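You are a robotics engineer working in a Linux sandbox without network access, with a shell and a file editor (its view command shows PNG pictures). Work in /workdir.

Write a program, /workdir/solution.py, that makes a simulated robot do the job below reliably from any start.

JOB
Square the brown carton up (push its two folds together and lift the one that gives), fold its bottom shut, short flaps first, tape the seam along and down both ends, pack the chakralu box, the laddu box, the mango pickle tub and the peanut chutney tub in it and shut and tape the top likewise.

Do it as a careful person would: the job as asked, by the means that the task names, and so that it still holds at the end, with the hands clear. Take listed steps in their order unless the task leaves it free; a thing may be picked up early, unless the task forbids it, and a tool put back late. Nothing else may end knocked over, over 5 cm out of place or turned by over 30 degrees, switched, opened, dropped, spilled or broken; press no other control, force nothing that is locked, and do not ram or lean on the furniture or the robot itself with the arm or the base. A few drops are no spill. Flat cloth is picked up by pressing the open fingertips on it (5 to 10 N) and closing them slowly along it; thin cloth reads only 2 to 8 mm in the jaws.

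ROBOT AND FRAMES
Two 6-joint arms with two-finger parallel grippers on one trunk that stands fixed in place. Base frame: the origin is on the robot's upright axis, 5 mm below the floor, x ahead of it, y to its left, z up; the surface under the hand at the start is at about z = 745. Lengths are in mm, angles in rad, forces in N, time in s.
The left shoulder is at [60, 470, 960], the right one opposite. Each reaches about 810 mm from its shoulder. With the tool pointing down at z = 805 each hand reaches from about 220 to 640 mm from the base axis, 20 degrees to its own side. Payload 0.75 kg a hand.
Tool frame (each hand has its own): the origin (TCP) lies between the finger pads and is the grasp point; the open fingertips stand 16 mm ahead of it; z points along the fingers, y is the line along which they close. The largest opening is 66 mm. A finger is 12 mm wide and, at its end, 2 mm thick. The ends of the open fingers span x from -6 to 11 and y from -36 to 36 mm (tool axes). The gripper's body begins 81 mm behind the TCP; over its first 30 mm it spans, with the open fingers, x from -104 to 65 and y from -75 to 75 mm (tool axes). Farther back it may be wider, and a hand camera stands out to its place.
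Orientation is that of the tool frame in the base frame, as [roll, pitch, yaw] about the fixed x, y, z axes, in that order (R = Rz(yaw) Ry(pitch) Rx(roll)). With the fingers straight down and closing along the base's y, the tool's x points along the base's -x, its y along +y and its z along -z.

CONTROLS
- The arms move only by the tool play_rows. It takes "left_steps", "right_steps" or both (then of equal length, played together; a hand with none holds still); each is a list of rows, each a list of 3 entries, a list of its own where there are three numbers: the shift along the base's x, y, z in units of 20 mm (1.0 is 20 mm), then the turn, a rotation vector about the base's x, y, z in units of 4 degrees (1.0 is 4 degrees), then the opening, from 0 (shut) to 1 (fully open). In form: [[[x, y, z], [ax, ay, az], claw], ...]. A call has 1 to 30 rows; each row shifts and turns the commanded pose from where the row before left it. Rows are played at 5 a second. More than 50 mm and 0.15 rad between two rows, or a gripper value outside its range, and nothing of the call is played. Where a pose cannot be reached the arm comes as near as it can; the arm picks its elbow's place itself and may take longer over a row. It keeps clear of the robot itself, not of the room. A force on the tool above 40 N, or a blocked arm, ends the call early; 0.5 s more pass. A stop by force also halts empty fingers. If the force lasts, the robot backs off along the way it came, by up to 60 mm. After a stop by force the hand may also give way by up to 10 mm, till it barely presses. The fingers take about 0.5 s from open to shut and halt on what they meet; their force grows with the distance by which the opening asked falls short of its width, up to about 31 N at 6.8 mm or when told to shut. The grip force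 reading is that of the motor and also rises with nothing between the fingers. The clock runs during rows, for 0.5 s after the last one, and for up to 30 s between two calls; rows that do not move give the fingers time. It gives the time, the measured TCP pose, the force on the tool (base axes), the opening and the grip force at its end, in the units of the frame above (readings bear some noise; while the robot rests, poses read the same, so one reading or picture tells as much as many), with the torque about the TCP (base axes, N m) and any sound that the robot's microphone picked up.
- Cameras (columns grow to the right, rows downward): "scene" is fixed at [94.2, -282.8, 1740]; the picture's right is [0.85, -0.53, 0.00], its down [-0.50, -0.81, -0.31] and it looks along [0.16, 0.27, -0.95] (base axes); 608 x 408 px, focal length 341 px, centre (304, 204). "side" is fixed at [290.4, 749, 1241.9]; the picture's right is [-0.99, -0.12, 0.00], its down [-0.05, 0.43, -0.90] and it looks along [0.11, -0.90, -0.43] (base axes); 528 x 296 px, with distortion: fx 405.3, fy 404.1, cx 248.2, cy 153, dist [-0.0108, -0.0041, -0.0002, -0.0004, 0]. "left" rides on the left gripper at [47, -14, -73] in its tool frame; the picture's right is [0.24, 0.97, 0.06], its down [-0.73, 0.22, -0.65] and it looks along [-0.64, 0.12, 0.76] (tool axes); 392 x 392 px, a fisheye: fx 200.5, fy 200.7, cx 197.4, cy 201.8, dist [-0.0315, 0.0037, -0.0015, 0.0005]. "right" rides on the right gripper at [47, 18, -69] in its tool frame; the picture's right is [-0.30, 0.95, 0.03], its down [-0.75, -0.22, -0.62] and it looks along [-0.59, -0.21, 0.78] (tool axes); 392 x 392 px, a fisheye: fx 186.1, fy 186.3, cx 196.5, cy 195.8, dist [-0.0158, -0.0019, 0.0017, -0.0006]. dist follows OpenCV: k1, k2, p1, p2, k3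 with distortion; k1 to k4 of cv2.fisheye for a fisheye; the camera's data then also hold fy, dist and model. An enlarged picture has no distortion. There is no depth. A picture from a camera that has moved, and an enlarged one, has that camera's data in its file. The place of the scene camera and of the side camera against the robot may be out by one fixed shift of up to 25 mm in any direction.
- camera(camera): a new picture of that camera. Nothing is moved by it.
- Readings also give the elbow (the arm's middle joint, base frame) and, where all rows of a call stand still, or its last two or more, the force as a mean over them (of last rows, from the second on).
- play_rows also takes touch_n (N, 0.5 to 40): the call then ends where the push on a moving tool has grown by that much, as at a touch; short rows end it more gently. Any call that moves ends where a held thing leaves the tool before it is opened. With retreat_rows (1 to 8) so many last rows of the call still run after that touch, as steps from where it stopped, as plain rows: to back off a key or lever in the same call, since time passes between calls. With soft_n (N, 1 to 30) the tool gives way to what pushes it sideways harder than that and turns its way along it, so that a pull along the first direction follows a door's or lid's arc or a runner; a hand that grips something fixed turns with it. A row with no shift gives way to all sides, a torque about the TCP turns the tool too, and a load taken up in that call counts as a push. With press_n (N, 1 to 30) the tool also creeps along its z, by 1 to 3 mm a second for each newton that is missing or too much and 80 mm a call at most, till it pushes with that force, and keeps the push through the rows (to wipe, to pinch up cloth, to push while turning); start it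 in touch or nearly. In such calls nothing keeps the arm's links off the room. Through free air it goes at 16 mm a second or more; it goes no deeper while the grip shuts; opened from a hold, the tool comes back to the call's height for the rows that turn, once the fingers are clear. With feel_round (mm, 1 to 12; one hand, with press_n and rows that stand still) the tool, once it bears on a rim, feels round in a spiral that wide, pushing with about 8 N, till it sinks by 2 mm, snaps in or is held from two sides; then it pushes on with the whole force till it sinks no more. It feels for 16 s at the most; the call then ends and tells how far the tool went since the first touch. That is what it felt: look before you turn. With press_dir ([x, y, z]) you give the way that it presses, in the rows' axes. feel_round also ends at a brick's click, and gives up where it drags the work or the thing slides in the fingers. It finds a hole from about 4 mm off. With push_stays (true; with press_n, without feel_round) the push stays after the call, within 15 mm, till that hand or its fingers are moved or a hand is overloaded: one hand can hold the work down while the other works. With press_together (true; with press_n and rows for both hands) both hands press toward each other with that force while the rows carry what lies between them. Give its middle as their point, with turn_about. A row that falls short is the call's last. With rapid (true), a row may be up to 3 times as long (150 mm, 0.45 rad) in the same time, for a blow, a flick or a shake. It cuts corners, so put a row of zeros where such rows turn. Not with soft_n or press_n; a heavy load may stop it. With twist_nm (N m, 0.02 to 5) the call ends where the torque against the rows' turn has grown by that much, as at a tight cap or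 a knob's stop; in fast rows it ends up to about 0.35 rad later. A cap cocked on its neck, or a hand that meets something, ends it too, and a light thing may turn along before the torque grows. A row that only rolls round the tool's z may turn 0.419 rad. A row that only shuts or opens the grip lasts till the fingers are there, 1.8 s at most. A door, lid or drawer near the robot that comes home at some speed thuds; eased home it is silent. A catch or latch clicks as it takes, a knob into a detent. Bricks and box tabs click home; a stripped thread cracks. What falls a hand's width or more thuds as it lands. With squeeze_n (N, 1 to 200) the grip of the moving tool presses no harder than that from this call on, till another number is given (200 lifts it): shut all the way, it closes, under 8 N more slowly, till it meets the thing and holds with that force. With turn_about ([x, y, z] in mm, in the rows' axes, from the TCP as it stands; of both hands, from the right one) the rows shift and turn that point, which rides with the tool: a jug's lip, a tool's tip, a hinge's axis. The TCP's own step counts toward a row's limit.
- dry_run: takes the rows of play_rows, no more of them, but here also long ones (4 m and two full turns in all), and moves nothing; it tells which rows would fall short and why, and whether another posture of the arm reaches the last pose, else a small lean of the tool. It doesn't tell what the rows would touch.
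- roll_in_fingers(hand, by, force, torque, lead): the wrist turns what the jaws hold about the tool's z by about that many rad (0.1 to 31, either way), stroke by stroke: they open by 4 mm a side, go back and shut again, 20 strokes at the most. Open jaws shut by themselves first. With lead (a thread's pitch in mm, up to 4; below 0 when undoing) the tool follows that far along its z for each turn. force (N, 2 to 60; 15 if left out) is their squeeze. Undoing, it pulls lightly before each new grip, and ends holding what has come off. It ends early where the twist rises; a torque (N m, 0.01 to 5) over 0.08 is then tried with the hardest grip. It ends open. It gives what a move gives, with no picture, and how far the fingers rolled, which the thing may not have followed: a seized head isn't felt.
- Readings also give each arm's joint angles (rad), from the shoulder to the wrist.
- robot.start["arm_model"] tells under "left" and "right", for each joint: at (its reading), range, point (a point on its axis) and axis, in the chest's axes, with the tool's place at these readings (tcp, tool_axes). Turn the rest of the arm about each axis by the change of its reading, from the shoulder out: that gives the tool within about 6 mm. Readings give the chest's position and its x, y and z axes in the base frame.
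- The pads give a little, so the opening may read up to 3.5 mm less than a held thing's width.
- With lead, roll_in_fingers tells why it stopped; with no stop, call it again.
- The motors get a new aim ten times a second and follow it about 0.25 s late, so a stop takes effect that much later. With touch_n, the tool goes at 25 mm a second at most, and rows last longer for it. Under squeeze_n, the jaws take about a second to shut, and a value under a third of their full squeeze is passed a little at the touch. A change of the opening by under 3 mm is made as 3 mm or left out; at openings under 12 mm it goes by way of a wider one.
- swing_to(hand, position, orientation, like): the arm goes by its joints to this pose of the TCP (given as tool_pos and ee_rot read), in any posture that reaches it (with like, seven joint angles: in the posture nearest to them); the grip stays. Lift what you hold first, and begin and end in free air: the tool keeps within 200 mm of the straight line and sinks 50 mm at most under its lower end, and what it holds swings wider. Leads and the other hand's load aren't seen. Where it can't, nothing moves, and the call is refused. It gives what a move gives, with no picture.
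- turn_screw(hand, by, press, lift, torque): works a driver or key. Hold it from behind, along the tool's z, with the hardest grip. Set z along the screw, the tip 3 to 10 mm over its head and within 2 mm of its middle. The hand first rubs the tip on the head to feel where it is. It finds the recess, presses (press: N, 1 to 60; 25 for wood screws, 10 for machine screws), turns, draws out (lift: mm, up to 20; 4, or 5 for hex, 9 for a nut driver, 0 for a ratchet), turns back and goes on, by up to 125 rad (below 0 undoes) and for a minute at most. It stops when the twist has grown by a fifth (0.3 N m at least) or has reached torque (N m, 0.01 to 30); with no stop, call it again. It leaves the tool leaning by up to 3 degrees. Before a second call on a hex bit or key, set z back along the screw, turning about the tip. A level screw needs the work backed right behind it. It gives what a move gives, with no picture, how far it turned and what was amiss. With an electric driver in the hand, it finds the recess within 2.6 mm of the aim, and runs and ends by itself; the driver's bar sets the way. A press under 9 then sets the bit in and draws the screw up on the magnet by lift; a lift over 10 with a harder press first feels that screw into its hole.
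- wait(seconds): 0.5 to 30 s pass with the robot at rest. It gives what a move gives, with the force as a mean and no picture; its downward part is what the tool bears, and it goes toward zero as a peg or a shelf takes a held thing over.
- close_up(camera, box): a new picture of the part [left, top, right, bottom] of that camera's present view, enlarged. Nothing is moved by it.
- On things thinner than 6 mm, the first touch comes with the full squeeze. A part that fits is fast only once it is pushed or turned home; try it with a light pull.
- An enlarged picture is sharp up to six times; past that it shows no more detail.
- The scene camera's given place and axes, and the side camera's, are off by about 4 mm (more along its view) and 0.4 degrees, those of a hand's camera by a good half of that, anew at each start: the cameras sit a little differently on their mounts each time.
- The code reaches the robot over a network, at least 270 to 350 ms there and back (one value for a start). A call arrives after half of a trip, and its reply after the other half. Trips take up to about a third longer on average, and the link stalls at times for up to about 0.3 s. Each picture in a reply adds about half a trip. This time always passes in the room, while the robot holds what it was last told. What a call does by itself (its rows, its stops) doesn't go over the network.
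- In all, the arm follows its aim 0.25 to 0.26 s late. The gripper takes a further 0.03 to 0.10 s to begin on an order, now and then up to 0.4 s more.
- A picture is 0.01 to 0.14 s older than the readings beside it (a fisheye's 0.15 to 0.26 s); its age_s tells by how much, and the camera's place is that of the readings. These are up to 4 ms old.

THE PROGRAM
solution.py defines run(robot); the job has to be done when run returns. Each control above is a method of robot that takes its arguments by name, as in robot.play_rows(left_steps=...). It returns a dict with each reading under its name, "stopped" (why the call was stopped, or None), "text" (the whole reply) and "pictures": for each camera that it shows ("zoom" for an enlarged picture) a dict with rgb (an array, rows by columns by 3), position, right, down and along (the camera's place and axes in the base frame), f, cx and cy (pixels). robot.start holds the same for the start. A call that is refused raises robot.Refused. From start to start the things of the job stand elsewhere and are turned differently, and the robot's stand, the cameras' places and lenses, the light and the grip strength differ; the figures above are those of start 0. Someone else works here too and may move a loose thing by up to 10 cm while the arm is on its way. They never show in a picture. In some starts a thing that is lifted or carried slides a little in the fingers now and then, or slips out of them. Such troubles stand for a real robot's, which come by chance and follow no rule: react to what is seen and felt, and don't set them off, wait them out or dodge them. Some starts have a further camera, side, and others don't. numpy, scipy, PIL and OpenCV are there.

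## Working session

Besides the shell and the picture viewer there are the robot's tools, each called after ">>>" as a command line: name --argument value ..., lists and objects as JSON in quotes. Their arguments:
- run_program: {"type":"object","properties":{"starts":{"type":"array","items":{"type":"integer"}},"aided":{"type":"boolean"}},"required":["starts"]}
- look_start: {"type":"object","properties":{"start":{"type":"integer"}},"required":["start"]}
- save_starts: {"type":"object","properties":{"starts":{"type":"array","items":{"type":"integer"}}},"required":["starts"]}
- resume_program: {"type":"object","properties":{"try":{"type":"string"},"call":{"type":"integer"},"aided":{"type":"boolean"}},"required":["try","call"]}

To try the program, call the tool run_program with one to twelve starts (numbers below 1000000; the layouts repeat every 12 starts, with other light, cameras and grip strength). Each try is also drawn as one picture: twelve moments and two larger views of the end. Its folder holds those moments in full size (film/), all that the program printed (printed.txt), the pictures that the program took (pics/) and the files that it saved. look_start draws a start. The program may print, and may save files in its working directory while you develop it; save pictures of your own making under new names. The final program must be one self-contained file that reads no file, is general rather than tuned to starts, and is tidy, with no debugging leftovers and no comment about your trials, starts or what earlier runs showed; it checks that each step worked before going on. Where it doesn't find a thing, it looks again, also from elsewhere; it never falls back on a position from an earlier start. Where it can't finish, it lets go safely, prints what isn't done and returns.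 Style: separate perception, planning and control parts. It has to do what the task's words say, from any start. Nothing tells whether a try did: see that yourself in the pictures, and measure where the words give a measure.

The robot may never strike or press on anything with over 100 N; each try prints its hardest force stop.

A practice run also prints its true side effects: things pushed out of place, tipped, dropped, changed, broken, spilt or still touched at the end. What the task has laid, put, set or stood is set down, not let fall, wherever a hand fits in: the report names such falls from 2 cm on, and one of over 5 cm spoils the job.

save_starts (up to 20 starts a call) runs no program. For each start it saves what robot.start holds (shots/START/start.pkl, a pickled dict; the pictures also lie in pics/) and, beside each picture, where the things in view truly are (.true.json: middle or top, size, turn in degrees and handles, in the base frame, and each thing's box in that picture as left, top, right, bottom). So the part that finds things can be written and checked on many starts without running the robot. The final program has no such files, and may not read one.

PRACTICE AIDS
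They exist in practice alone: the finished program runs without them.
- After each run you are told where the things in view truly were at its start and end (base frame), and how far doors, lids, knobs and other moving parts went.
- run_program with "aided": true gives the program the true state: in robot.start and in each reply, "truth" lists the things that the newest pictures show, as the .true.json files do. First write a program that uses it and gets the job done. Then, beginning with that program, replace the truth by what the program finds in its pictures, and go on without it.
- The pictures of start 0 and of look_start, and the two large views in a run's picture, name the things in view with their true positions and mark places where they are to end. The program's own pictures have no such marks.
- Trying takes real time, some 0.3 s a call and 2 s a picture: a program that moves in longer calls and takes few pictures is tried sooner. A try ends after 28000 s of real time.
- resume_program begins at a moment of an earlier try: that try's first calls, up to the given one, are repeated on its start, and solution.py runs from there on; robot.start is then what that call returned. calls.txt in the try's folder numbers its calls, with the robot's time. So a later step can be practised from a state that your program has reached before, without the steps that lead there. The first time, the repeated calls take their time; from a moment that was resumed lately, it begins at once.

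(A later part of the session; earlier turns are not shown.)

```bash
cd /workdir && cat s/h_job.py
```

```text
# =========================================================================== job

def station(x, y, yaw):
    return BASE.moved((x, y, 0), yaw)


def best_of(plan, cases):
    """The ways that plan gives for the first of the cases that is good enough, or else for the best one."""
    best, best_merit, failure = None, -np.inf, NoRoom('there is no free place')
    for case in cases:
        try:
            ways = plan(*case)
        except NoRoom as error:
            failure = error
            continue
        merit = min(way.merit for way in ways)
        if merit > best_merit:
            best, best_merit = ways, merit
        if merit > 10:
            break
    if best is None:
        raise failure
    return best


class Worker:
    """What the steps of the job have in common: looking for things, getting at them, and moving them."""
    MIDDLE, TAPING, ASIDE = station(421, -110, -57.5), station(410, -176, -51.5), station(407, 40, -82)
    ROLLING = [station(x, -30, yaw) for x, yaw in ((415, -70), (415, -80), (415, -90), (440, -80), (390, -80))]

    def __init__(self, robot):
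        self.rig = Rig(robot)
        self.room, (self.left, self.right) = self.rig.room, self.rig.hands
        self.eyes, self.things = Eyes(robot, self.room), self.room.things
        self.load, self.gun_home, self.gun_place, self.outcomes = None, None, None, []

    @property
    def carton(self):
        return self.things['carton']

    def nearest_hand(self, point):
        return min(self.rig.hands, key=lambda hand: math.dist(point, hand.arm.shoulder))

    def views_from(self, hand, postures):
        """The joint readings and the hand camera's view in each of the postures."""
        views = []
        for posture in postures:
            self.rig.travel(hand, posture, 1.0)
            self.rig.wait()
            views.append((hand.joints, self.eyes.from_hand(hand)))
        self.rig.park(hand)
        return views

    def spot(self, name, guesses, middle):
        """Looks for a thing round a point, with the camera of a free hand."""
        hand = next((self.rig.hands[hand is self.left] for hand in self.rig.hands if hand.held), self.nearest_hand(middle))
        with self.room.wary():
            views = self.views_from(hand, self.room.viewpoints(hand, middle, 2, distances=(330, 400)))
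        return self.eyes.scan(name, guesses, [(middle, view) for _, view in views])

    def seek(self, name, *guesses):
        """Finds a thing: where it is guessed to be, else anywhere in the scene camera's view, else with the hands' cameras."""
        if isinstance(guesses[0], Gun):
            guesses = [resting for guess in guesses for resting in guess.restings(self.room.table)]
        if self.eyes.find(name, *guesses):
            return
        self.rig.park(*(hand for hand in self.rig.hands if not hand.held))
        inside = 'carton' in self.things and self.carton.encloses(guesses[0])  # it was let go in the carton, whose walls may hide it
        if self.eyes.scan(name, guesses, self.eyes.tiles(), 0.68 if inside else 0.55) and self.eyes.find(name, self.things[name]):
            return
        if inside:
            self.things[name] = guesses[0]
            return
        for middle in [guesses[0].origin] + self.eyes.TILES:
            if self.spot(name, guesses, middle):
                glimpsed = self.things[name]
                if self.spot(name, guesses, glimpsed.origin) and self.things[name].near(glimpsed, 30, 180):
                    return
        raise Failed(f'the {name} is nowhere to be seen')

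    def find_carton(self):
        """Sees which of the outcomes the last handling of the carton has had."""
        self.seek('carton', *self.outcomes or [self.carton])
        self.outcomes = []

    def has_moved(self, name, before):
        """Finds a thing again. If someone has moved the gun from its place, it belongs where they left it."""
        self.seek(name, before)
        moved = not self.things[name].near(before, 8, 4)
        if moved and isinstance(before, Gun) and before.near(self.gun_home, 20, 10):
            self.gun_home = self.things[name]
        return moved

    def look_round(self):
        """Finds again whatever seems to have moved, and tells whether anything has."""
        return any([self.has_moved(name, self.things[name]) for name in self.eyes.moved_things()])

    def approach(self, plan):
        """Takes the hands to the beginning of the ways that plan gives. What is in the way is set aside first."""
        for _ in range(6):
            ways = plan()
            blocker = min((name for way in ways for name in way.blockers), default=None)
            if blocker:
                with contextlib.suppress(NoRoom):
                    self.set_aside(blocker, ways)
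                    continue
                with contextlib.suppress(NoRoom), self.room.leaving(blocker):
                    return self.approach(plan)
                raise InTheWay(blocker, ways)
            self.rig.begin(ways)
            if not self.look_round():
                self.rig.begin(ways)  # the hands may have made way for the look
                return ways
        raise Failed('the way could not be cleared')

    def hover(self, name, plan):
        """Takes a hand to just above a thing, by a way that is told in the thing's frame, and sees that it is still there."""
        def in_place():
            self.rig.wait()
            return self.eyes.locate(name, [(self.eyes.from_hand(way.hand), way.frame)], 20, 9, sure=0.35) and self.things[name].near(way.frame, 10, 6)

        for _ in range(3):
            way, = self.approach(plan)
            if in_place():
                way.frame = self.things[name]
                self.rig.arrive([way], 'over', 50, within=1.5)
                if in_place():
                    return way
                self.rig.perform([way], 'ready', 60)
            self.rig.park()
            if not self.has_moved(name, way.frame) and isinstance(way.frame, Gun):  # the cameras disagree
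                self.spot(name, way.frame.restings(self.room.table), way.frame.origin)
            if self.things[name].lies_flat != way.frame.lies_flat:
                break
        raise Failed(f'the {name} was not seen under the hand')

    def grasp(self, name, plan):
        """Shuts a hand on a thing and lifts it."""
        way = self.hover(name, plan)
        hand, thing = way.hand, way.frame
        self.rig.perform([way], 'reach', 40)
        if hand.tool.origin[2] > hand.goal.origin[2] + 8:
            raise Failed(f'the fingers did not get down beside the {name}')
        del self.things[name]
        self.load, hand.held, hand.weight = (name, way), way.poses('reach')[0].inner(thing), 0.0
        self.rig.jaws(hand, 0.0, squeeze_n=thing.SQUEEZE)
        self.rig.wait()
        if hand.has_lost_hold:
            raise Failed(f'the jaws missed the {name}')
        hand.weight = 0.6 * thing.WEIGHT * way.lifts
        self.rig.perform([way], 'lift', 55, 20)
        hand.weight /= 0.6
        return way

    def release(self):
        """Opens the jaws that hold the load, and takes it to rest where it is."""
        name, way = self.load
        hand = way.hand
        thing = hand.tool.outer(hand.held)
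        self.things[name] = thing.restings(self.room.table + 2 * CARD * self.carton.encloses(thing))[0]
        self.load, hand.held = None, None
        self.rig.jaws(hand, way.poses('ready')[0].grip)
        self.rig.jaws(hand, hand.grip, squeeze_n=200)

    def put_back(self):
        """Sets the load down where it was taken from."""
        name, way = self.load
        hand, poses = way.hand, way.poses('lift')
        strides = [hand.goal.strides(pose, 25, 10) for pose in poses]
        if min(strides) > 1:
            self.rig.travel(hand, hand.arm.posture(poses[-1], way.path[-1]))
        else:
            poses = poses[:1 + strides.index(1)]
        hand.weight *= 0.6
        self.rig.trace({hand: poses[::-1]}, 55, 20)
        self.release()
        self.rig.perform([way], 'ready', 60)
        self.rig.park()
        self.seek(name, self.things[name])

    def withdraw(self):
        """After a failure: frees the hands, puts back what they hold, and parks them."""
        name = self.load and self.load[0]
        for hand in self.rig.hands:
            thing = hand.held and hand.tool.outer(hand.held)
            if thing and (hand.has_lost_hold or thing.lies_flat and thing.solid().lowest() < self.room.table + 12):
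                self.release()
        for hand in self.rig.hands:
            self.rig.back_off(hand)
        self.rig.park(*(hand for hand in self.rig.hands if not hand.held))
        if self.load:
            self.put_back()
        elif name:
            self.seek(name, self.things[name])

    def move(self, name, plan):
        """Grasps a loose thing, takes it along the way that plan gives, and sees where it has got to."""
        with self.room.leaving(name):
            way = self.grasp(name, plan)
        self.rig.perform([way], 'carry', 60)
        self.release()
        self.rig.perform([way], 'leave', 60)
        self.rig.park()
        self.seek(name, self.things[name], way.frame)

    def lay_gun_flat(self):
        """Takes a gun that has slipped back to where it was taken from, if it can. If it lies on its face, it is stood up first."""
        def plan(goal):
            gun = self.things['tape gun']
            up, on_nose = gun.axes[2], gun.axes[2, 0] < -0.5
            turn = wrap(goal.yaw - gun.yaw - 50 * on_nose)
            if up[2] < -0.5:
                choices = [goal], [vec(-70, -17, 0)], (72, -72), (turn, 0), [0]
            else:
                top = vec(-120, -17, 0) if on_nose else Gun.ROLL + 34 * up - 2 * UP
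                choices = [goal], [top], [math.copysign(55, -up[1])], (turn, turn - math.copysign(360, turn)), (0, 55)
            return [self.room.choose(self.nearest_hand(gun.origin), gun, laying_the_gun_down, [gun], [self.room.table], *choices, (0, 0.4, -0.4), (1, -1),
                                     touching=['tape gun'], takes=gun)]

        for _ in range(4):
            fallen, place = self.things['tape gun'], self.gun_place
            if fallen.lies_flat:
                return
            nearby = place.moved((fallen.origin - place.origin) * (1, 1, 0), fallen.yaw - place.yaw)
            goals = [(goal,) for about, turns in ((place, (0, -30, -60)), (nearby, (0, -45, 45)))
                     for goal in itertools.islice(self.free_places('tape gun', turns, about), 0, 300, 7)]
            self.move('tape gun', lambda: best_of(plan, goals))
        raise Failed('the tape gun could not be laid flat')

    def shift(self, name, goals):
        """Moves a loose thing to the first of the goals that suits. Goods are lifted a little; the gun is drawn over the table."""
        def plan(goal):
            thing = self.things[name]
            lift, hand = 55 * isinstance(thing, Good), self.nearest_hand(thing.origin)
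            return [self.room.choose(hand, thing, shifting, [thing.inner(goal)], [lift], grasps_of(thing, (0, 26, -20)), touching=[name], takes=thing)]

        self.move(name, lambda: best_of(plan, [(goal,) for goal in goals]))

    def make_handy(self, name, plan, carton):
        """Shifts a thing if it lies awkwardly for the way that plan gives for it, with the carton standing so."""
        def handy(thing):
            try:
                way, = plan(thing)
            except NoRoom:
                return False
            way.hemmed(Room.gaps(way.swept, {'carton': carton.solid()}))
            return way.ease > 0.1 and way.gap > 3

        if not handy(self.things[name]):
            self.shift(name, list(itertools.islice(filter(handy, self.free_places(name, (0, 15, -15, 30, -30))), 6)))

    def take(self, name, plan, place):
        """Brings the carton to a station and grasps a thing. If what is in the way cannot be set aside, the thing is drawn away from it."""
        self.with_room(name, lambda: self.make_handy(name, plan, self.carton.but(origin=place.origin, axes=place.axes).rested(self.room.table)))
        self.bring(place)
        with contextlib.suppress(NoRoom):
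            self.make_handy(name, plan, self.carton)
        with contextlib.suppress(NoRoom):
            return self.grasp(name, lambda: plan(self.things[name]))
        with self.room.leaving(*self.room.loose):
            self.make_handy(name, plan, self.carton)
            return self.grasp(name, lambda: plan(self.things[name]))

    def free_places(self, name, turns=(0,), about=None):
        """Places to which a loose thing may go, nearest first. It comes no nearer to the table's edge than is known to be safe."""
        thing, solids = about or self.things[name], self.room.solids(name, 'table').values()
        places = (thing.moved(rot(UP, azimuth) @ X * distance, turn) for distance in range(0, 310, 30) for turn in turns
                  for azimuth in range(0, 360, 30 if distance else 360))
        return (place for place in places if place.origin[0] > min(thing.origin[0] - 1, 360)
                and min(solid.distance(place.rim()).min() for solid in solids) > (35 if about or isinstance(thing, Good) else 15))

    def set_aside(self, name, ways):
        if self.load:
            raise InTheWay(name, ways)
        swept = np.vstack([way.swept for way in ways])
        self.rig.park()
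        places = (place for place in self.free_places(name) if (place.solid().distance(swept[:, :3]) - swept[:, 3]).min() > 20
                  and np.linalg.norm((place.rim() - self.MIDDLE.origin)[:, :2], axis=1).min() > 240)
        self.shift(name, list(itertools.islice(places, 24)))

    def carry(self, goals, more_leans=()):
        """Takes the carton between both hands to the first of the goals that suits.
        A goal is a station, a roll about the carton's length, and a lift."""
        def plan(goal, roll, lift, aside):
            stages = moving_carton(self.carton, goal, roll, lift)
            sweeps = np.insert(np.vstack([stage.rim() for stage in stages[2:]]), 3, 2.0, axis=1)
            pairs, ways = (0, 180, -20, 160, 20, 200, -40, 140, 40, 220)[:10 if roll else 2], []
            for hand in (self.right, self.left):
                leans = (0.24,) if roll else (0.8, 1.2) if hand is self.right and self.carton.flaps.any() else (0.24, 0.3)
                ways.append(self.room.choose(hand, BASE, clasping, [stages], [-hand.side], [27 if roll else 41], [aside], pairs, leans + more_leans,
                                             (0.2, 0.0), sweeps=sweeps))
            ways[0].stages = stages
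            return ways

        cases = [(goal, roll, lift, aside) for goal, roll, lift in goals for aside in ([0] if roll else [0, 20])]
        ways = self.approach(lambda: best_of(plan, cases))
        first, *_, last = ways[0].stages
        self.outcomes = [last, first.but(origin=last.origin, axes=rot(UP, last.yaw - first.yaw) @ first.axes).rested(self.room.table), first]
< truncated lines 299-325 >
...s something with a thing. If there is no room for that, the carton is moved away from the thing."""
        try:
            action()
        except NoRoom:
            if self.carton.skew < 78:
                raise
            self.bring(max(self.ASIDE, self.TAPING, key=lambda place: math.dist(place.origin, self.things[name].origin)))
            action()


class Job(Worker):
    """The steps of the job. Each of them checks its result, and is tried anew if it fails."""
    TRIES = 8

    def __init__(self, robot):
        super().__init__(robot)
        self.tried, self.packed = 0, []
        self.todo = [('find the carton and calibrate the arms', self.calibrate), ('find the other things', self.survey),
                     ('square the carton up', self.square), *self.shutting('bottom'), ('turn the carton over', self.turn_over),
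                     *((f'pack the {name}', self.pack, name) for name in GOODS), *self.shutting('top'), ('put the tape gun back', self.tidy)]

    def shutting(self, end):
        return [(f"fold the {end}'s short flaps", self.fold_short_flaps), (f"fold the {end}'s far flap", self.fold_far_flap),
                (f"fold the {end}'s near flap", self.fold_near_flap), (f'tape the {end}', self.tape)]

    def do(self):
        while self.todo and self.attempt(*self.todo[0]):
            self.todo.pop(0)
        if self.todo:
            self.attempt('let go', self.withdraw)
        print('Not done: ' + '; '.join(step[0] for step in self.todo) + '.' if self.todo else 'The carton is packed and taped.')

    def attempt(self, title, step, *arguments):
        failure = None
        for self.tried in range(self.TRIES):
            try:
                if failure:
                    self.recover(failure)
                step(*arguments)
                return True
            except Exception as error:  # whatever has gone wrong, the hands have to be freed
                print(f'Trying to {title}: {error}.')
                failure = error
        return False

    def recover(self, failure):
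        self.withdraw()
        if self.gun_home:
            self.find_carton()
            self.look_round()
            self.with_room('tape gun', self.lay_gun_flat)
        if isinstance(failure, InTheWay):
            self.with_room(failure.name, lambda: self.set_aside(failure.name, failure.ways))

    def calibrate(self):
        """Finds the flat carton, and from both hands' views of it how the arms, the cameras and the table truly stand."""
        for hand in self.rig.hands:
            self.rig.swing(hand, hand.aim)
        self.rig.park()
        self.eyes.find_leaflet(TABLE)
        flat = Carton((410, -40, 0), rot(UP, -90) @ rot(X, 90), Carton.FLAT)
        self.seek('carton', *(flat.rested(TABLE + rise) for rise in (0, -13, 13, -26, 26)))
        shots = {hand.calibration: self.views_from(hand, self.room.viewpoints(hand, self.carton.origin, 14)) for hand in self.rig.hands}
        (carton, offsets, calibrations), counts = calibrate(self.carton, self.eyes.around([self.carton], 40), shots)
        if counts[:, 0].sum() < 0.85 * counts[:, 1].sum():
            raise Failed('the views of the carton do not agree')
        self.things['carton'], self.eyes.offsets, self.room.table = carton, offsets, carton.solid().lowest()
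        self.left.calibration, self.right.calibration = calibrations

    def survey(self):
        self.eyes.find_leaflet(self.room.table)
        tiles = self.eyes.tiles()
        for name, thing in {'tape gun': Gun(BASE.origin, BASE.axes), **GOODS}.items():
            guess = self.MIDDLE.outer(thing).rested(self.room.table)
            self.seek(name, self.things[name] if self.eyes.scan(name, [guess], tiles) else guess)
        self.gun_home = self.gun_place = self.things['tape gun']

    def square(self):
        def plan(slant, v, drift):
            wall = station(*self.carton.point(-WIDTH / 2 * vec(cos(self.carton.skew), sin(self.carton.skew), 0))[:2], self.carton.yaw).moved(UP * self.room.table)
            rise = (0, -1.2, 1.5)[self.tried % 3]
            return [self.room.choose(hand, wall, squaring, [-hand.side], [self.carton.skew], [slant], [v], [drift], [rise], (-1, 1),
                                     touching=('carton', 'table')) for hand in self.rig.hands]

        def tip(way):
            return way.frame.local(way.hand.tool.point(Pose.TIP))

        def span():
            return math.dist(*map(tip, ways))

        def standing(skew):
            fold = ways[0].phases['raise'][-1].point(Pose.TIP)[0]
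            return ways[0].frame.outer(self.carton.but(origin=X * (fold + END + WIDTH / 2 * cos(skew)), axes=rot(X, 90), skew=skew)).rested(self.room.table)

        rig = self.rig
        if self.carton.skew > 78:
            return
        cases = list(itertools.product((13, 44), (-15, 15, -40, 40), (30, 0, 60, -20)))
        ways = self.approach(lambda: best_of(plan, cases))
        self.outcomes = [standing(skew) for skew in (88, 78, 98, 66, 54, 42, 30, 15, Carton.FLAT)]
        rig.perform(ways, 'lower', 30)
        rig.feel({way.hand: -1.5 * UP for way in ways})
        for way in ways:
            way.frame = way.frame.moved(UP * tip(way)[2])
        rig.perform(ways, 'hover', 40)
        rig.arrive(ways, 'level', 20, within=0.6)
        rig.feel({way.hand: 1.5 * way.hand.side * way.frame.axes[:, 0] for way in ways})
        for way in ways:
            way.frame = way.frame.moved(way.frame.axes[:, 0] * (tip(way) - way.phases['squeeze'][0].point(Pose.TIP))[0])
        rig.perform(ways, 'squeeze', 20)
        if self.carton.skew < 25 and span() < LENGTH + WIDTH - 35:
            raise Failed('a fingertip slid off its fold')
        rig.perform(ways, 'lift', 40)
        if self.carton.skew < 25 and span() > LENGTH + WIDTH - 6:
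            rig.trace({way.hand: way.poses('ready', 'hover', 'level', 'squeeze', 'lift')[::-1] for way in ways}, 40)
            raise Failed('the folds did not part')
        rig.perform(ways, 'raise', 40)
        rig.perform(ways, 'hold', 40)
        self.things['carton'] = standing(88)
        rig.perform(ways, 'step up', 100)
        rig.perform(ways, 'lean on', 30)
        if self.left.tool.origin[2] < self.left.goal.origin[2] + 3:
            raise Failed('the fingertips slid off the raised fold')
        rig.perform(ways, 'bend', 25)
        rig.wait(2)
        rig.perform(ways, 'leave', 30)
        rig.park()
        self.find_carton()
        if self.carton.skew < 78:
            raise Failed('the carton has sprung back')

    def check_flaps(self, flaps, expected):
        self.outcomes = [self.carton.folded(flaps, expected), self.carton]
        self.things['carton'] = self.outcomes[0]
        self.rig.park()
        self.find_carton()
        angles = self.eyes.flap_angles(flaps, expected)
        if min(angles) < expected - 12:
            self.things['carton'] = self.carton.folded(flaps, angles)
            raise Failed('a flap has sprung back')
        self.things['carton'] = self.carton.folded(flaps, expected)

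    def fold_short_flaps(self):
        """Folds both short flaps right in, and holds them there till they have lost their spring."""
        self.bring(self.MIDDLE)
        ways = self.approach(lambda: [self.room.choose(hand, self.carton, folding_a_short_flap, [-hand.side], (1, -1), (0, 0.15, -0.15, 0.3, -0.3))
                                      for hand in self.rig.hands])
        self.rig.perform(ways, 'fold', 30)
        self.rig.wait(25)
        self.rig.perform(ways, 'leave', 30)
        self.check_flaps([LEFT, RIGHT], 80)

    def fold_far_flap(self):
        rig = self.rig
        self.bring(self.MIDDLE)
        push, wedge = self.approach(lambda: [self.room.choose(self.left, self.carton, folding_the_far_flap, (1, -1), (0, -0.15, -0.3)),
                                             self.room.choose(self.right, self.carton, wedging_the_short_flaps)])
        rig.perform([wedge], 'lower', 50)
        rig.perform([wedge], 'wedge', 15)
        rig.jaws(self.right, 1.0)
        rig.perform([push], 'fold', 12)
        rig.jaws(self.right, 0.4)
        rig.perform([wedge], 'leave', 100)
        rig.wait(15)
        rig.perform([push], 'leave', 40)
        self.check_flaps([FAR], 52)

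    def fold_near_flap(self):
        rig = self.rig
        self.bring(self.MIDDLE)
        push, brace = ways = self.approach(lambda: [self.room.choose(self.right, self.carton, folding_the_near_flap, (1, -1)),
                                                    self.room.choose(self.left, self.carton, bracing_the_far_wall, (1, -1), (-0.45, -0.35))])
        rig.perform(ways, 'touch', 30)
        (stand,), outward, lean = brace.poses('touch'), self.carton.axes[:, 1], 0.0
        for pose in push.poses('fold'):
            lean = np.clip(lean + (self.left.tool.origin - stand.origin) @ outward, -3, 25)  # the soft arm must not yield
            rig.trace({self.right: [pose], self.left: [stand.moved(-lean * outward)]}, 8)
        rig.wait(15)
        rig.perform(ways, 'leave', 30)
        self.check_flaps([NEAR], 52)

    def tape_wall(self, stops, hardest):
        """Presses the tape on a wall at one stop after another, till three lengths of it have been heard to come off the roll.
        It is pressed little harder than that takes, as the gun yields in the fingers."""
        def press(force):
            pose = stop.moved(-min(force, 3) * outward).but(push=(stop.push[0], force * outward @ stop.axes))
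            rig.trace({self.right: [pose] * 3}, 20, 12)
            return rig.heard.count('rip')

        rig, forces = self.rig, range(3, hardest + 1)
        rig.heard, outward = '', self.carton.axes[:, 0] * np.sign(self.carton.local(stops[0].origin)[0])
        for stop in stops:
            rips = press(0)
            enough = next((force for force in forces if press(force) > rips), None)
            if enough:
                forces = range(enough, min(enough + 2, hardest) + 1)
            if press(0) >= 3:
                return

    def lay_tape(self):
        """Makes one pass with the gun, while the other hand holds the flaps down."""
        def rolling():
            return self.room.choose(self.right, self.carton, taping, [self.right.held], range(12, 31, 3))

        def tape_seam(part, rips):
            rig.heard = ''
            rig.perform([roller], part, 20, 12)
            if rig.heard.count('rip') < rips:
                raise Failed('no tape was heard to come off the roll')

        rig, rise = self.rig, UP * (0, 0, -4, 3)[self.tried % 4]
        _, holder = self.approach(lambda: [rolling(), self.room.choose(self.left, self.carton, holding_the_flaps_down, (1, -1), (-28, -35))])
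        rig.perform([holder], 'hold', 30)
        loose, shut = self.carton, self.carton.folded([NEAR, RIGHT, FAR, LEFT], 90)
        if not self.eyes.locate('carton', [(self.eyes.around([shut], 40), shut)], 25, 8, sure=0.42):
            raise Failed('the flaps did not go down')
        self.things['carton'] = self.carton.but(flaps=loose.flaps)
        self.right.held = self.eyes.held_gun(self.right)
        roller = rolling()
        self.tape_wall([stop.moved(rise) for stop in roller.poses('right end')], 7)
        rig.perform([roller], 'land', 20, 12)
        tape_seam('right part', 1)
        self.things['carton'] = self.carton.but(flaps=shut.flaps)
        rig.perform([holder], 'give way', 35)
        tape_seam('middle part', 2)
        tape_seam('left part', 2)
        rig.perform([roller], 'corner', 20, 12)
        self.tape_wall([stop.moved(rise) for stop in roller.poses('left end')], 11)
        rig.perform([roller], 'cut', 40, 15)
        rig.perform([holder], 'leave', 80)

    def is_taped(self):
        if not self.eyes.taped(self.eyes.around([self.carton]), [(u, 0, LONG_HINGE + CARD / 2) for u in range(-102, 103, 6)]):
            return False
        for hand in self.rig.hands:
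            end = -hand.side
            postures = self.room.viewpoints(hand, self.carton.point((end * END, 0, 30)), 1, self.carton.yaw + 90 + 90 * end + vec(0, -25, 25), (25, 40), (150, 190))
            for _, view in self.views_from(hand, postures):
                if not self.eyes.taped(view, [(end * END, 0, z) for z in range(1, 45, 3)]):
                    return False
        return True

    def tape(self):
        def lifting(gun):
            shifts = [vec(ahead, across, 0) for ahead in (0, -60, 60, -120) for across in (0, 60, -60)]
            shifts.sort(key=lambda shift: max(abs(gun.point(shift)[1]), Room.SAFE_SPAN) + 0.2 * np.linalg.norm(shift))
            return [self.room.choose(self.right, gun, lifting_the_gun, (1, -1), (0, 30, -30), shifts, touching=['tape gun'], takes=gun)]

        if self.carton.flaps[0].min() == 90 and self.is_taped():
            return
        self.gun_place = self.take('tape gun', lifting, self.TAPING).frame
        self.lay_tape()
        self.rig.park(self.left)
        self.put_back()
        self.find_carton()
        if not self.is_taped():
            raise Failed('the tape does not run all the way')

    def turn_over(self):
        if self.carton.flaps[0].any():
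            self.things['carton'] = self.carton.flipped()
        self.bring(None)

    def put_in(self, name):
        good = self.things[name]
        hand = self.nearest_hand(good.origin)

        def put():
            return best_of(lambda column, row: [self.room.choose(hand, self.carton, putting_in, [good], [hand.side], [column], [row])],
                           free_slots(good, self.packed))

        place = station(407, 80 * hand.side, 4 * hand.side - 90) if good.is_tub else station(403, 37 * hand.side, 10 * hand.side - 90)
        self.take(name, lambda thing: [self.room.choose(hand, thing, picking_up, grasps_of(thing), touching=[name])], place)
        way, = self.approach(put)
        self.rig.perform([way], 'lower', 40)
        self.release()
        self.rig.trace({hand: [pose.but(grip=1.0) for pose in way.poses('lower')[::-1]]}, 60)
        self.rig.park()
        self.find_carton()
        self.seek(name, self.things[name])

    def pack(self, name):
        if not self.carton.encloses(self.things[name]):
            self.put_in(name)
        if not self.carton.encloses(self.things[name]):
            raise Failed(f'the {name} lies outside the carton')
        self.packed.append(self.carton.inner(self.things.pop(name)))

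    def tidy(self):
        """Draws the gun back to where it was, in stages if need be."""
        self.look_round()
        for _ in range(5):
            gun, home = self.things['tape gun'], self.gun_home
            if gun.near(home, 25, 14):
                return
            goals = [home.moved(share * (gun.origin - home.origin), share * wrap(gun.yaw - home.yaw)) for share in (0, 0.25, 0.5, 0.7)]
            self.bring(self.MIDDLE)
            self.shift('tape gun', goals)
        raise Failed('the tape gun is not where it was')


def run(robot):
    Job(robot).do()
```

```bash
cd /workdir && sed -n 295,328p s/h_job.py; cat s/f_strokes.py
```

```text
        cases = [(goal, roll, lift, aside) for goal, roll, lift in goals for aside in ([0] if roll else [0, 20])]
        ways = self.approach(lambda: best_of(plan, cases))
        first, *_, last = ways[0].stages
        self.outcomes = [last, first.but(origin=last.origin, axes=rot(UP, last.yaw - first.yaw) @ first.axes).rested(self.room.table), first]
        self.rig.perform(ways, 'press', 30)
        self.rig.perform(ways, 'carry', 40, 18)
        self.things['carton'] = last
        self.rig.perform(ways, 'leave', 30)
        self.find_carton()
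        self.rig.park()

    def bring(self, goal):
        """Has the carton stand at a station, with the end that is to be worked on uppermost."""
        aim = goal
        for moves in range(7):
            if self.carton.roll:
                rolls = (-90, 90) if abs(self.carton.roll) == 180 else (-self.carton.roll,)
                self.carry([(place, roll, lift) for lift in (14, 48) for place in self.ROLLING for roll in rolls])
            elif goal is None or self.carton.near(goal, max(8, 5 + 2 * moves), max(2.5, moves)):
                return
            else:
                try:
                    self.carry([(aim, 0, 0), (goal, 0, 0)])
                except NoRoom:
                    self.carry([(goal, 0, 0), (self.MIDDLE, 0, 0)], more_leans=(0.5, 0.8, 1.2, 1.8))
                shift, turn = aim.origin - self.carton.origin, wrap(aim.yaw - self.carton.yaw)  # the soft arms fall short
                aim = goal.moved(np.clip(shift, -7, 7), np.clip(turn, -2, 2))
        raise Failed('the carton could not be brought to its place')

    def with_room(self, name, action):
        """Does something with a thing. If there is no room for that, the carton is moved away from the thing."""
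        try:
            action()
        except NoRoom:
# A stroke is a function that gives named phases of poses. The hand travels freely to the first pose, and straight from there on.

def fingertips(place, pointing, closing, grip=0.0):
    """The pose that has the middle of the fingertips at this place."""
    axes = tool_axes(pointing, closing)
    return Pose(place - axes @ Pose.TIP, axes, grip)


def squaring(end, skew, slant, v, drift, rise, sign):
    """Told from the middle of the wall that lies on the table. At end 1 the fingertips push into the fold that gives and lift it,
    at end -1 they hold against the other fold, then step up on the upper wall and bend the carton well past square, as it springs back."""
    def tip(u, z, force=(0, 0, 0), lean=30):
        if end < 0:
            pose = fingertips((u, v, z), (sin(lean), 0, -cos(lean)), sign * X)
        else:  # across the fold, as the fingertips' thin side would be pinched in it
            pose = fingertips((u - 1.7 + 8.5 * cos(lean), v, z + 0.25 - 8.5 * sin(lean)), (-sin(lean), 0, -cos(lean)), -Y)
        return pose.but(push=(Pose.TIP, force @ pose.axes))

    def fold(t, down=0):
        late, force = np.interp(t, [30, 80], [0, 1]), end * X * np.interp(t, [8, 20, 50, 80], [14, 9, 3.5, 0])
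        if end < 0:
            return tip(drift * late - 111.5, 2, force, 30 + 7 * late)
        return tip(drift * late + 111.5 + WIDTH * cos(t), WIDTH * sin(t) + 2 - down, force)

    def top(t, down):
        return tip(drift + 22 + WIDTH * cos(t), WIDTH * sin(t) + 2 * CARD - down, lean=slant).moved(-(v + 30) * Y)

    u, z = (-111.5, 3.2) if end < 0 else (111.5 + WIDTH * cos(skew), WIDTH * sin(skew) + 0.8 + rise)
    out = -128 if end < 0 else 274
    phases = {'ready': [tip(out, 70)], 'lower': [tip(out, 10 + 2 * end)], 'hover': [tip(out, z + 14)], 'level': [tip(u + 14 * end, z), tip(u + 6 * end, z)],
              'squeeze': [tip(u, z, force * end * X) for force in (2, 4, 6)] + [fold(skew + 2)] * 4,
              'lift': [fold(max(t, skew)) for t in range(10, 36, 5)], 'raise': [fold(max(t, skew)) for t in range(40, 86, 5)]}
    if end < 0:
        step = [tip(drift - 135, 30, lean=37), tip(drift - 145, 178, lean=30), top(91, -18)]
        bend = [top(t, np.interp(t, [102, 120], [14, 7])) for t in range(90, 139, 6)]
        return {**phases, 'step up': step, 'lean on': [top(85, -5), top(85, 14)], 'bend': bend,
                'leave': [top(t, -1) for t in range(135, 89, -5)] + [top(86, -40)]}
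    return {**phases, 'hold': [fold(85, 14)], 'bend': [fold(90, 13), fold(96, 11), fold(102, 8), fold(108, 5), fold(104, -20), fold(85, -45)]}


def moving_carton(carton, goal, roll, lift):
    """The stages of the carton's way to the goal, on which it is lifted so far and rolled so far about its length."""
    table, lying, stages = carton.solid().lowest(), rot(UP, -carton.yaw) @ carton.axes, [carton]
    for t in np.linspace(0, 1, 3 + abs(roll) // 10):
        axes = rot(UP, carton.yaw + wrap(goal.yaw - carton.yaw) * t * t) @ rot(X, roll * t) @ lying
        stages.append(carton.but(origin=carton.origin + (goal.origin - carton.origin) * min(1.0, 2 * t), axes=axes).rested(table + lift))
    return stages + [stages[-1].rested(table)]


def clasping(stages, end, height, aside, pair, lean, away):
    """Open fingertips press on a short wall and go with the carton through the stages. They grip only when nearly head-on."""
    spot = np.clip(stages[0].axes[2] + stages[-1].axes[2], -1, 1)[1:] * (34, height - 18 * abs(sin(pair))) + (aside, 0)

    def pose(carton, gap):
        length, closing = carton.axes[:, 0], carton.axes @ vec(0, cos(pair), sin(pair))
        across = np.cross(closing, length)
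        axes = tool_axes(across * np.clip((away * np.cross(UP, length) - lean * UP) @ across, -lean, lean) - end * length, closing)
        corner = vec(np.clip(-30 * end * axes[:, 0] @ length, -6, 6), 0, 16)
        return Pose(carton.point((end * (END + gap), *spot)) - axes @ corner, axes, 1.0)

    return {'ready': [pose(stages[0], 22)], 'press': [pose(stages[0], -10)], 'carry': [pose(stage, -10) for stage in stages[1:]],
            'leave': [pose(stages[-1], 20)]}


def beside_flap(which, angle, radius, off):
    """The distance from the carton's middle, and the height, of a point so far up a flap and so far off its outer side."""
    reach, height = (END, SHORT_HINGE) if which in (LEFT, RIGHT) else (SIDE, LONG_HINGE)
    return reach - CARD / 2 - radius * sin(angle) + off * cos(angle), height + radius * cos(angle) + off * sin(angle)


def folding_a_short_flap(end, sign, sway):
    def pose(angle, off):
        u, z = beside_flap(RIGHT, angle, np.interp(angle, [0, 135], [38, 33]), 3.8 + off)
        lean = np.interp(angle, [0, 135], [42, 20])
        return fingertips((end * u, 0, z), (-end * sin(lean), sway, -cos(lean)), (sign, 0, 0))

    return {'ready': [pose(0, 16)], 'fold': [pose(angle, -4 * (angle > 100)) for angle in np.linspace(0, 135, 13)],
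            'leave': [pose(angle, 0) for angle in (120, 105, 90, 60)] + [pose(60, 25)]}


def wedging_the_short_flaps():
    """The open fingers go down between the short flaps' edges; that holds these down, and the carton by them."""
    def pose(z, grip):
        return fingertips((0, -29, z), (0, 0.1, -1), X, grip)

    return {'ready': [pose(110, 0.9)], 'lower': [pose(60, 0.9)], 'wedge': [pose(21, 0.9)], 'leave': [pose(150, 0.4)]}


def folding_the_far_flap(sign, sway):
    def pose(angle, off=0):
        v, z = beside_flap(FAR, angle, 62, 4.8 + off)
        return fingertips((-80, v, z), (0.8, np.interp(angle, [0, 60], [-0.25, 0]) + sway, -0.6), (0, sign, 0))

    return {'ready': [pose(0, 15)], 'fold': [pose(angle) for angle in range(0, 91, 10)] + [pose(90, -15)],
            'leave': [pose(angle) for angle in (90, 75, 60, 45)] + [pose(45, 20)]}


def folding_the_near_flap(sign):
    def pose(angle, off=0):
        v, z = beside_flap(NEAR, angle, np.interp(angle, [10, 45], [35, 62]), 6.8 + off)
        return fingertips((-50, -v, z), (0, 0.6, -0.8), (sign, 0, 0), 1.0)

    return {'ready': [pose(0, 15)], 'touch': [pose(0)], 'fold': [pose(angle) for angle in range(10, 91, 10)] + [pose(90, -15)],
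            'leave': [pose(angle) for angle in (90, 75, 60, 45)] + [pose(45, 25)]}


def bracing_the_far_wall(sign, sway):
    def pose(gap):
        return fingertips((-50, SIDE + 1 + gap, 43), (0.72, sway, -0.55), (0, sign, 0))

    return {'ready': [pose(20)], 'touch': [pose(0)], 'leave': [pose(20)]}


def holding_the_flaps_down(sign, sway):
    """First a finger presses on each long flap. Once these are taped at the other end, the hand presses beside the seam."""
    def both(z, grip):
        return fingertips((-75, 0, z), rot(UP, sway) @ vec(0.9, 0, -0.43), rot(UP, sway) @ Y * sign, grip)

    def beside(z):
        return fingertips((-45, 55, z), (0.54, -0.6, -0.58), (0.6 * sign, 0.54 * sign, 0))

    return {'ready': [both(120, 0.8)], 'hold': [both(80, 0.8), both(60, 0.6), both(10, 0.5)],
            'give way': [both(85, 0.5), beside(78), beside(12)], 'leave': [beside(85)]}


GUN_GRASP = Pose((-44, -17, -5), tool_axes((0.8, 0, -1), -Y), 0.7)
GUN_TOWS = [Pose((x, -17, 0), tool_axes((*lean, -1), closing), 0.7) for x, *lean in
            ((-75, 0, 0), (-110, 0.2, 0), (-135, 0.5, 0), (-80, -0.5, 0), (-90, 0, 0.3), (-90, 0, -0.3)) for closing in (-Y, Y)]


def taping(gun, pitch):
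    """The roller of the gun, which is told in the tool's frame, goes up the right wall, along the seam and down the left wall.
    The lower the gun's pitch is there, the less force the tape needs."""
    def pose(u, z, pitch, force_u=0.0, force_z=0.0):
        axes, roller = rot(Y, pitch) @ rot(X, 90) @ gun.axes.T, gun.point(Gun.ROLLER)
        return Pose(vec(u, 0, z) - axes @ roller, axes, 0.0).but(push=(roller, vec(force_u, 0, force_z) @ axes))

    wall, top = END + Gun.ROLLER_RADIUS, LONG_HINGE + CARD / 2 + Gun.ROLLER_RADIUS
    return {'ready': [pose(wall + 22, 9, 138)], 'right end': [pose(wall + 3, z, 140) for z in (5, 22, 39)],
            'land': [pose(wall + 8, 60, 135), pose(118, top + 16, 112), pose(99, top + 12, 84)] + [pose(96, top, 82, 0.7, 5)] * 3,
            'right part': [pose(u, top, 82, 0.7, 5) for u in (75, 45)],
            'middle part': [pose(u, top, 80, 0.7, 5) for u in (20, -5, -28)],
            'left part': [pose(u, top, 80, 0.7, 5) for u in (-50, -75, -102, -102, -102)],
            'corner': [pose(-110, top + 3, 78), pose(-wall - 8, top + 3, 55), pose(-wall - 16, 48, 32)],
            'left end': [pose(-wall - 3, z, pitch) for z in (38, 24, 14, 7, 0)],
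            'cut': [pose(-wall - 12, 12, 30), pose(-wall - 20, 30, 45), pose(-wall - 20, 130, 70)]}


def lifting_the_gun(sign, turn, shift):
    """Told in the gun's frame. The gun is rolled upright on the table before it is lifted, so that it does not pivot in the fingers."""
    lift = []
    for roll in range(0, 91, 10):
        axes = rot(UP, turn * roll / 90) @ rot(Y, 20 * sin(roll)) @ rot(X, sign * roll)
        gun = Gun(GUN_GRASP.origin + shift * roll / 90 - axes @ GUN_GRASP.origin, axes)
        lift.append(gun.rested(3 * max(0, roll - 70) - 29).outer(GUN_GRASP).but(grip=0.0))
    return {'ready': [GUN_GRASP.moved(UP * 80)], 'over': [GUN_GRASP.moved(UP * 50)], 'reach': [GUN_GRASP], 'lift': lift}


def laying_the_gun_down(gun, table, goal, spot, roll, turn, lift, lean, sign):
    """Told in the frame of the gun. Held at this spot, it is taken to the goal and rolled over there till it is past its balance."""
    def pose(share, rise, tilt):
        axes = rot(UP, turn * share) @ level @ rot(Y, 15 * tilt) @ rot(X, roll * tilt) @ level.T @ gun.axes
        stage = Gun(gun.point(spot) * (1 - share) + goal.point(spot) * share - axes @ spot, axes)
        return gun.inner(stage.rested(table + rise)).outer(grasp).but(grip=0.0)

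    level, up = rot(UP, gun.yaw), gun.axes[2]
    grasp = gun.inner(Pose(gun.point(spot), level @ tool_axes((lean, 0, -1), sign * Y), 1.0 if spot[0] > 0 else 0.8))
    carry = [pose(share, lift, 0) for share in (0.25, 0.5, 0.75, 1)] + [pose(1, 0, tilt) for tilt in np.linspace(0, 1, 6)]
    return {'ready': [grasp.moved(up * 70)], 'over': [grasp.moved(up * 48)], 'reach': [grasp], 'lift': [pose(0, 0, 0), pose(0, lift, 0)],
            'carry': carry, 'leave': [carry[-1].moved(-70 * carry[-1].axes[:, 2]).but(grip=grasp.grip)]}


def grasp_of(good, turn, lean=26):
    """Told in the good's frame. The tool leans, so that in the carton its camera passes over a long flap."""
    return BASE.moved(0, turn).outer(Pose((0, -4 if good.is_tub else 4, good.size[2] / 2 + 3), rot(X, lean) @ tool_axes(-UP, -X), 1.0))


def grasps_of(thing, leans=(26,)):
    if isinstance(thing, Gun):
        return GUN_TOWS
    return [grasp_of(thing, turn, lean) for lean in leans for turn in (range(0, 360, 30) if thing.is_tub else (90, -90))]


def picking_up(grasp):
    return {'ready': [grasp.moved(UP * 65)], 'over': [grasp.moved(UP * 24)], 'reach': [grasp], 'lift': [grasp.moved(UP * z).but(grip=0.0) for z in (0, 50)]}


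def shifting(goal, lift, grasp):
    """Told in the frame of the thing that is shifted to the goal."""
    there = goal.outer(grasp)
    shut = [pose.but(grip=0.0) for pose in (grasp, grasp.moved(UP * lift), there.moved(UP * lift), there)]
    return {'ready': [grasp.moved(UP * 70)], 'over': [grasp.moved(UP * 36)], 'reach': [grasp], 'lift': shut[:2], 'carry': shut[2:],
            'leave': [there.moved(UP * 60)]}


def slot_for(good, column, row):
    return vec(66 * column, row * min(36, WIDTH / 2 - good.size[0] / 2 - 4), good.size[2] / 2 - SHORT_HINGE)


def free_slots(good, packed):
    """The places in the carton, as (column, row), where none of the packed goods lies. Boxes belong at the ends, tubs between them."""
    slots = [(column, row) for row in (1, -1) for column in (1, -1, 0)
             if all(other.solid().distance(slot_for(good, column, row)) > 0.3 * good.size[0] for other in packed)]
    return [slot for slot in slots if good.is_tub == (slot[0] == 0)] or slots


def putting_in(good, side, column, row):
    """To get to an end column, the fingers reach in under the short flap."""
    poses = []
    for share, u, v, z in ((0, 51, 20, 190), (0, 46, 20, 150), (0.3, 32, 3, 95), (0.8, 12, 0, 45), (1, 1, 0, 15), (1, 0, 0, 0)):
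        axes = rot(Y, -18 * share * column if column else side * (10 * share - 14)) @ rot(UP, -90 * row)
        rest = CARD * (abs(column) - 0.5) - SHORT_HINGE + np.abs(axes[2]) @ good.size / 2
        middle = *(slot_for(good, column, row)[:2] - (column * u, row * v)), rest + z
        poses.append(Frame(middle, axes).outer(grasp_of(good, 90)).but(grip=0.0))
    return {'ready': poses[:1], 'lower': poses}
```

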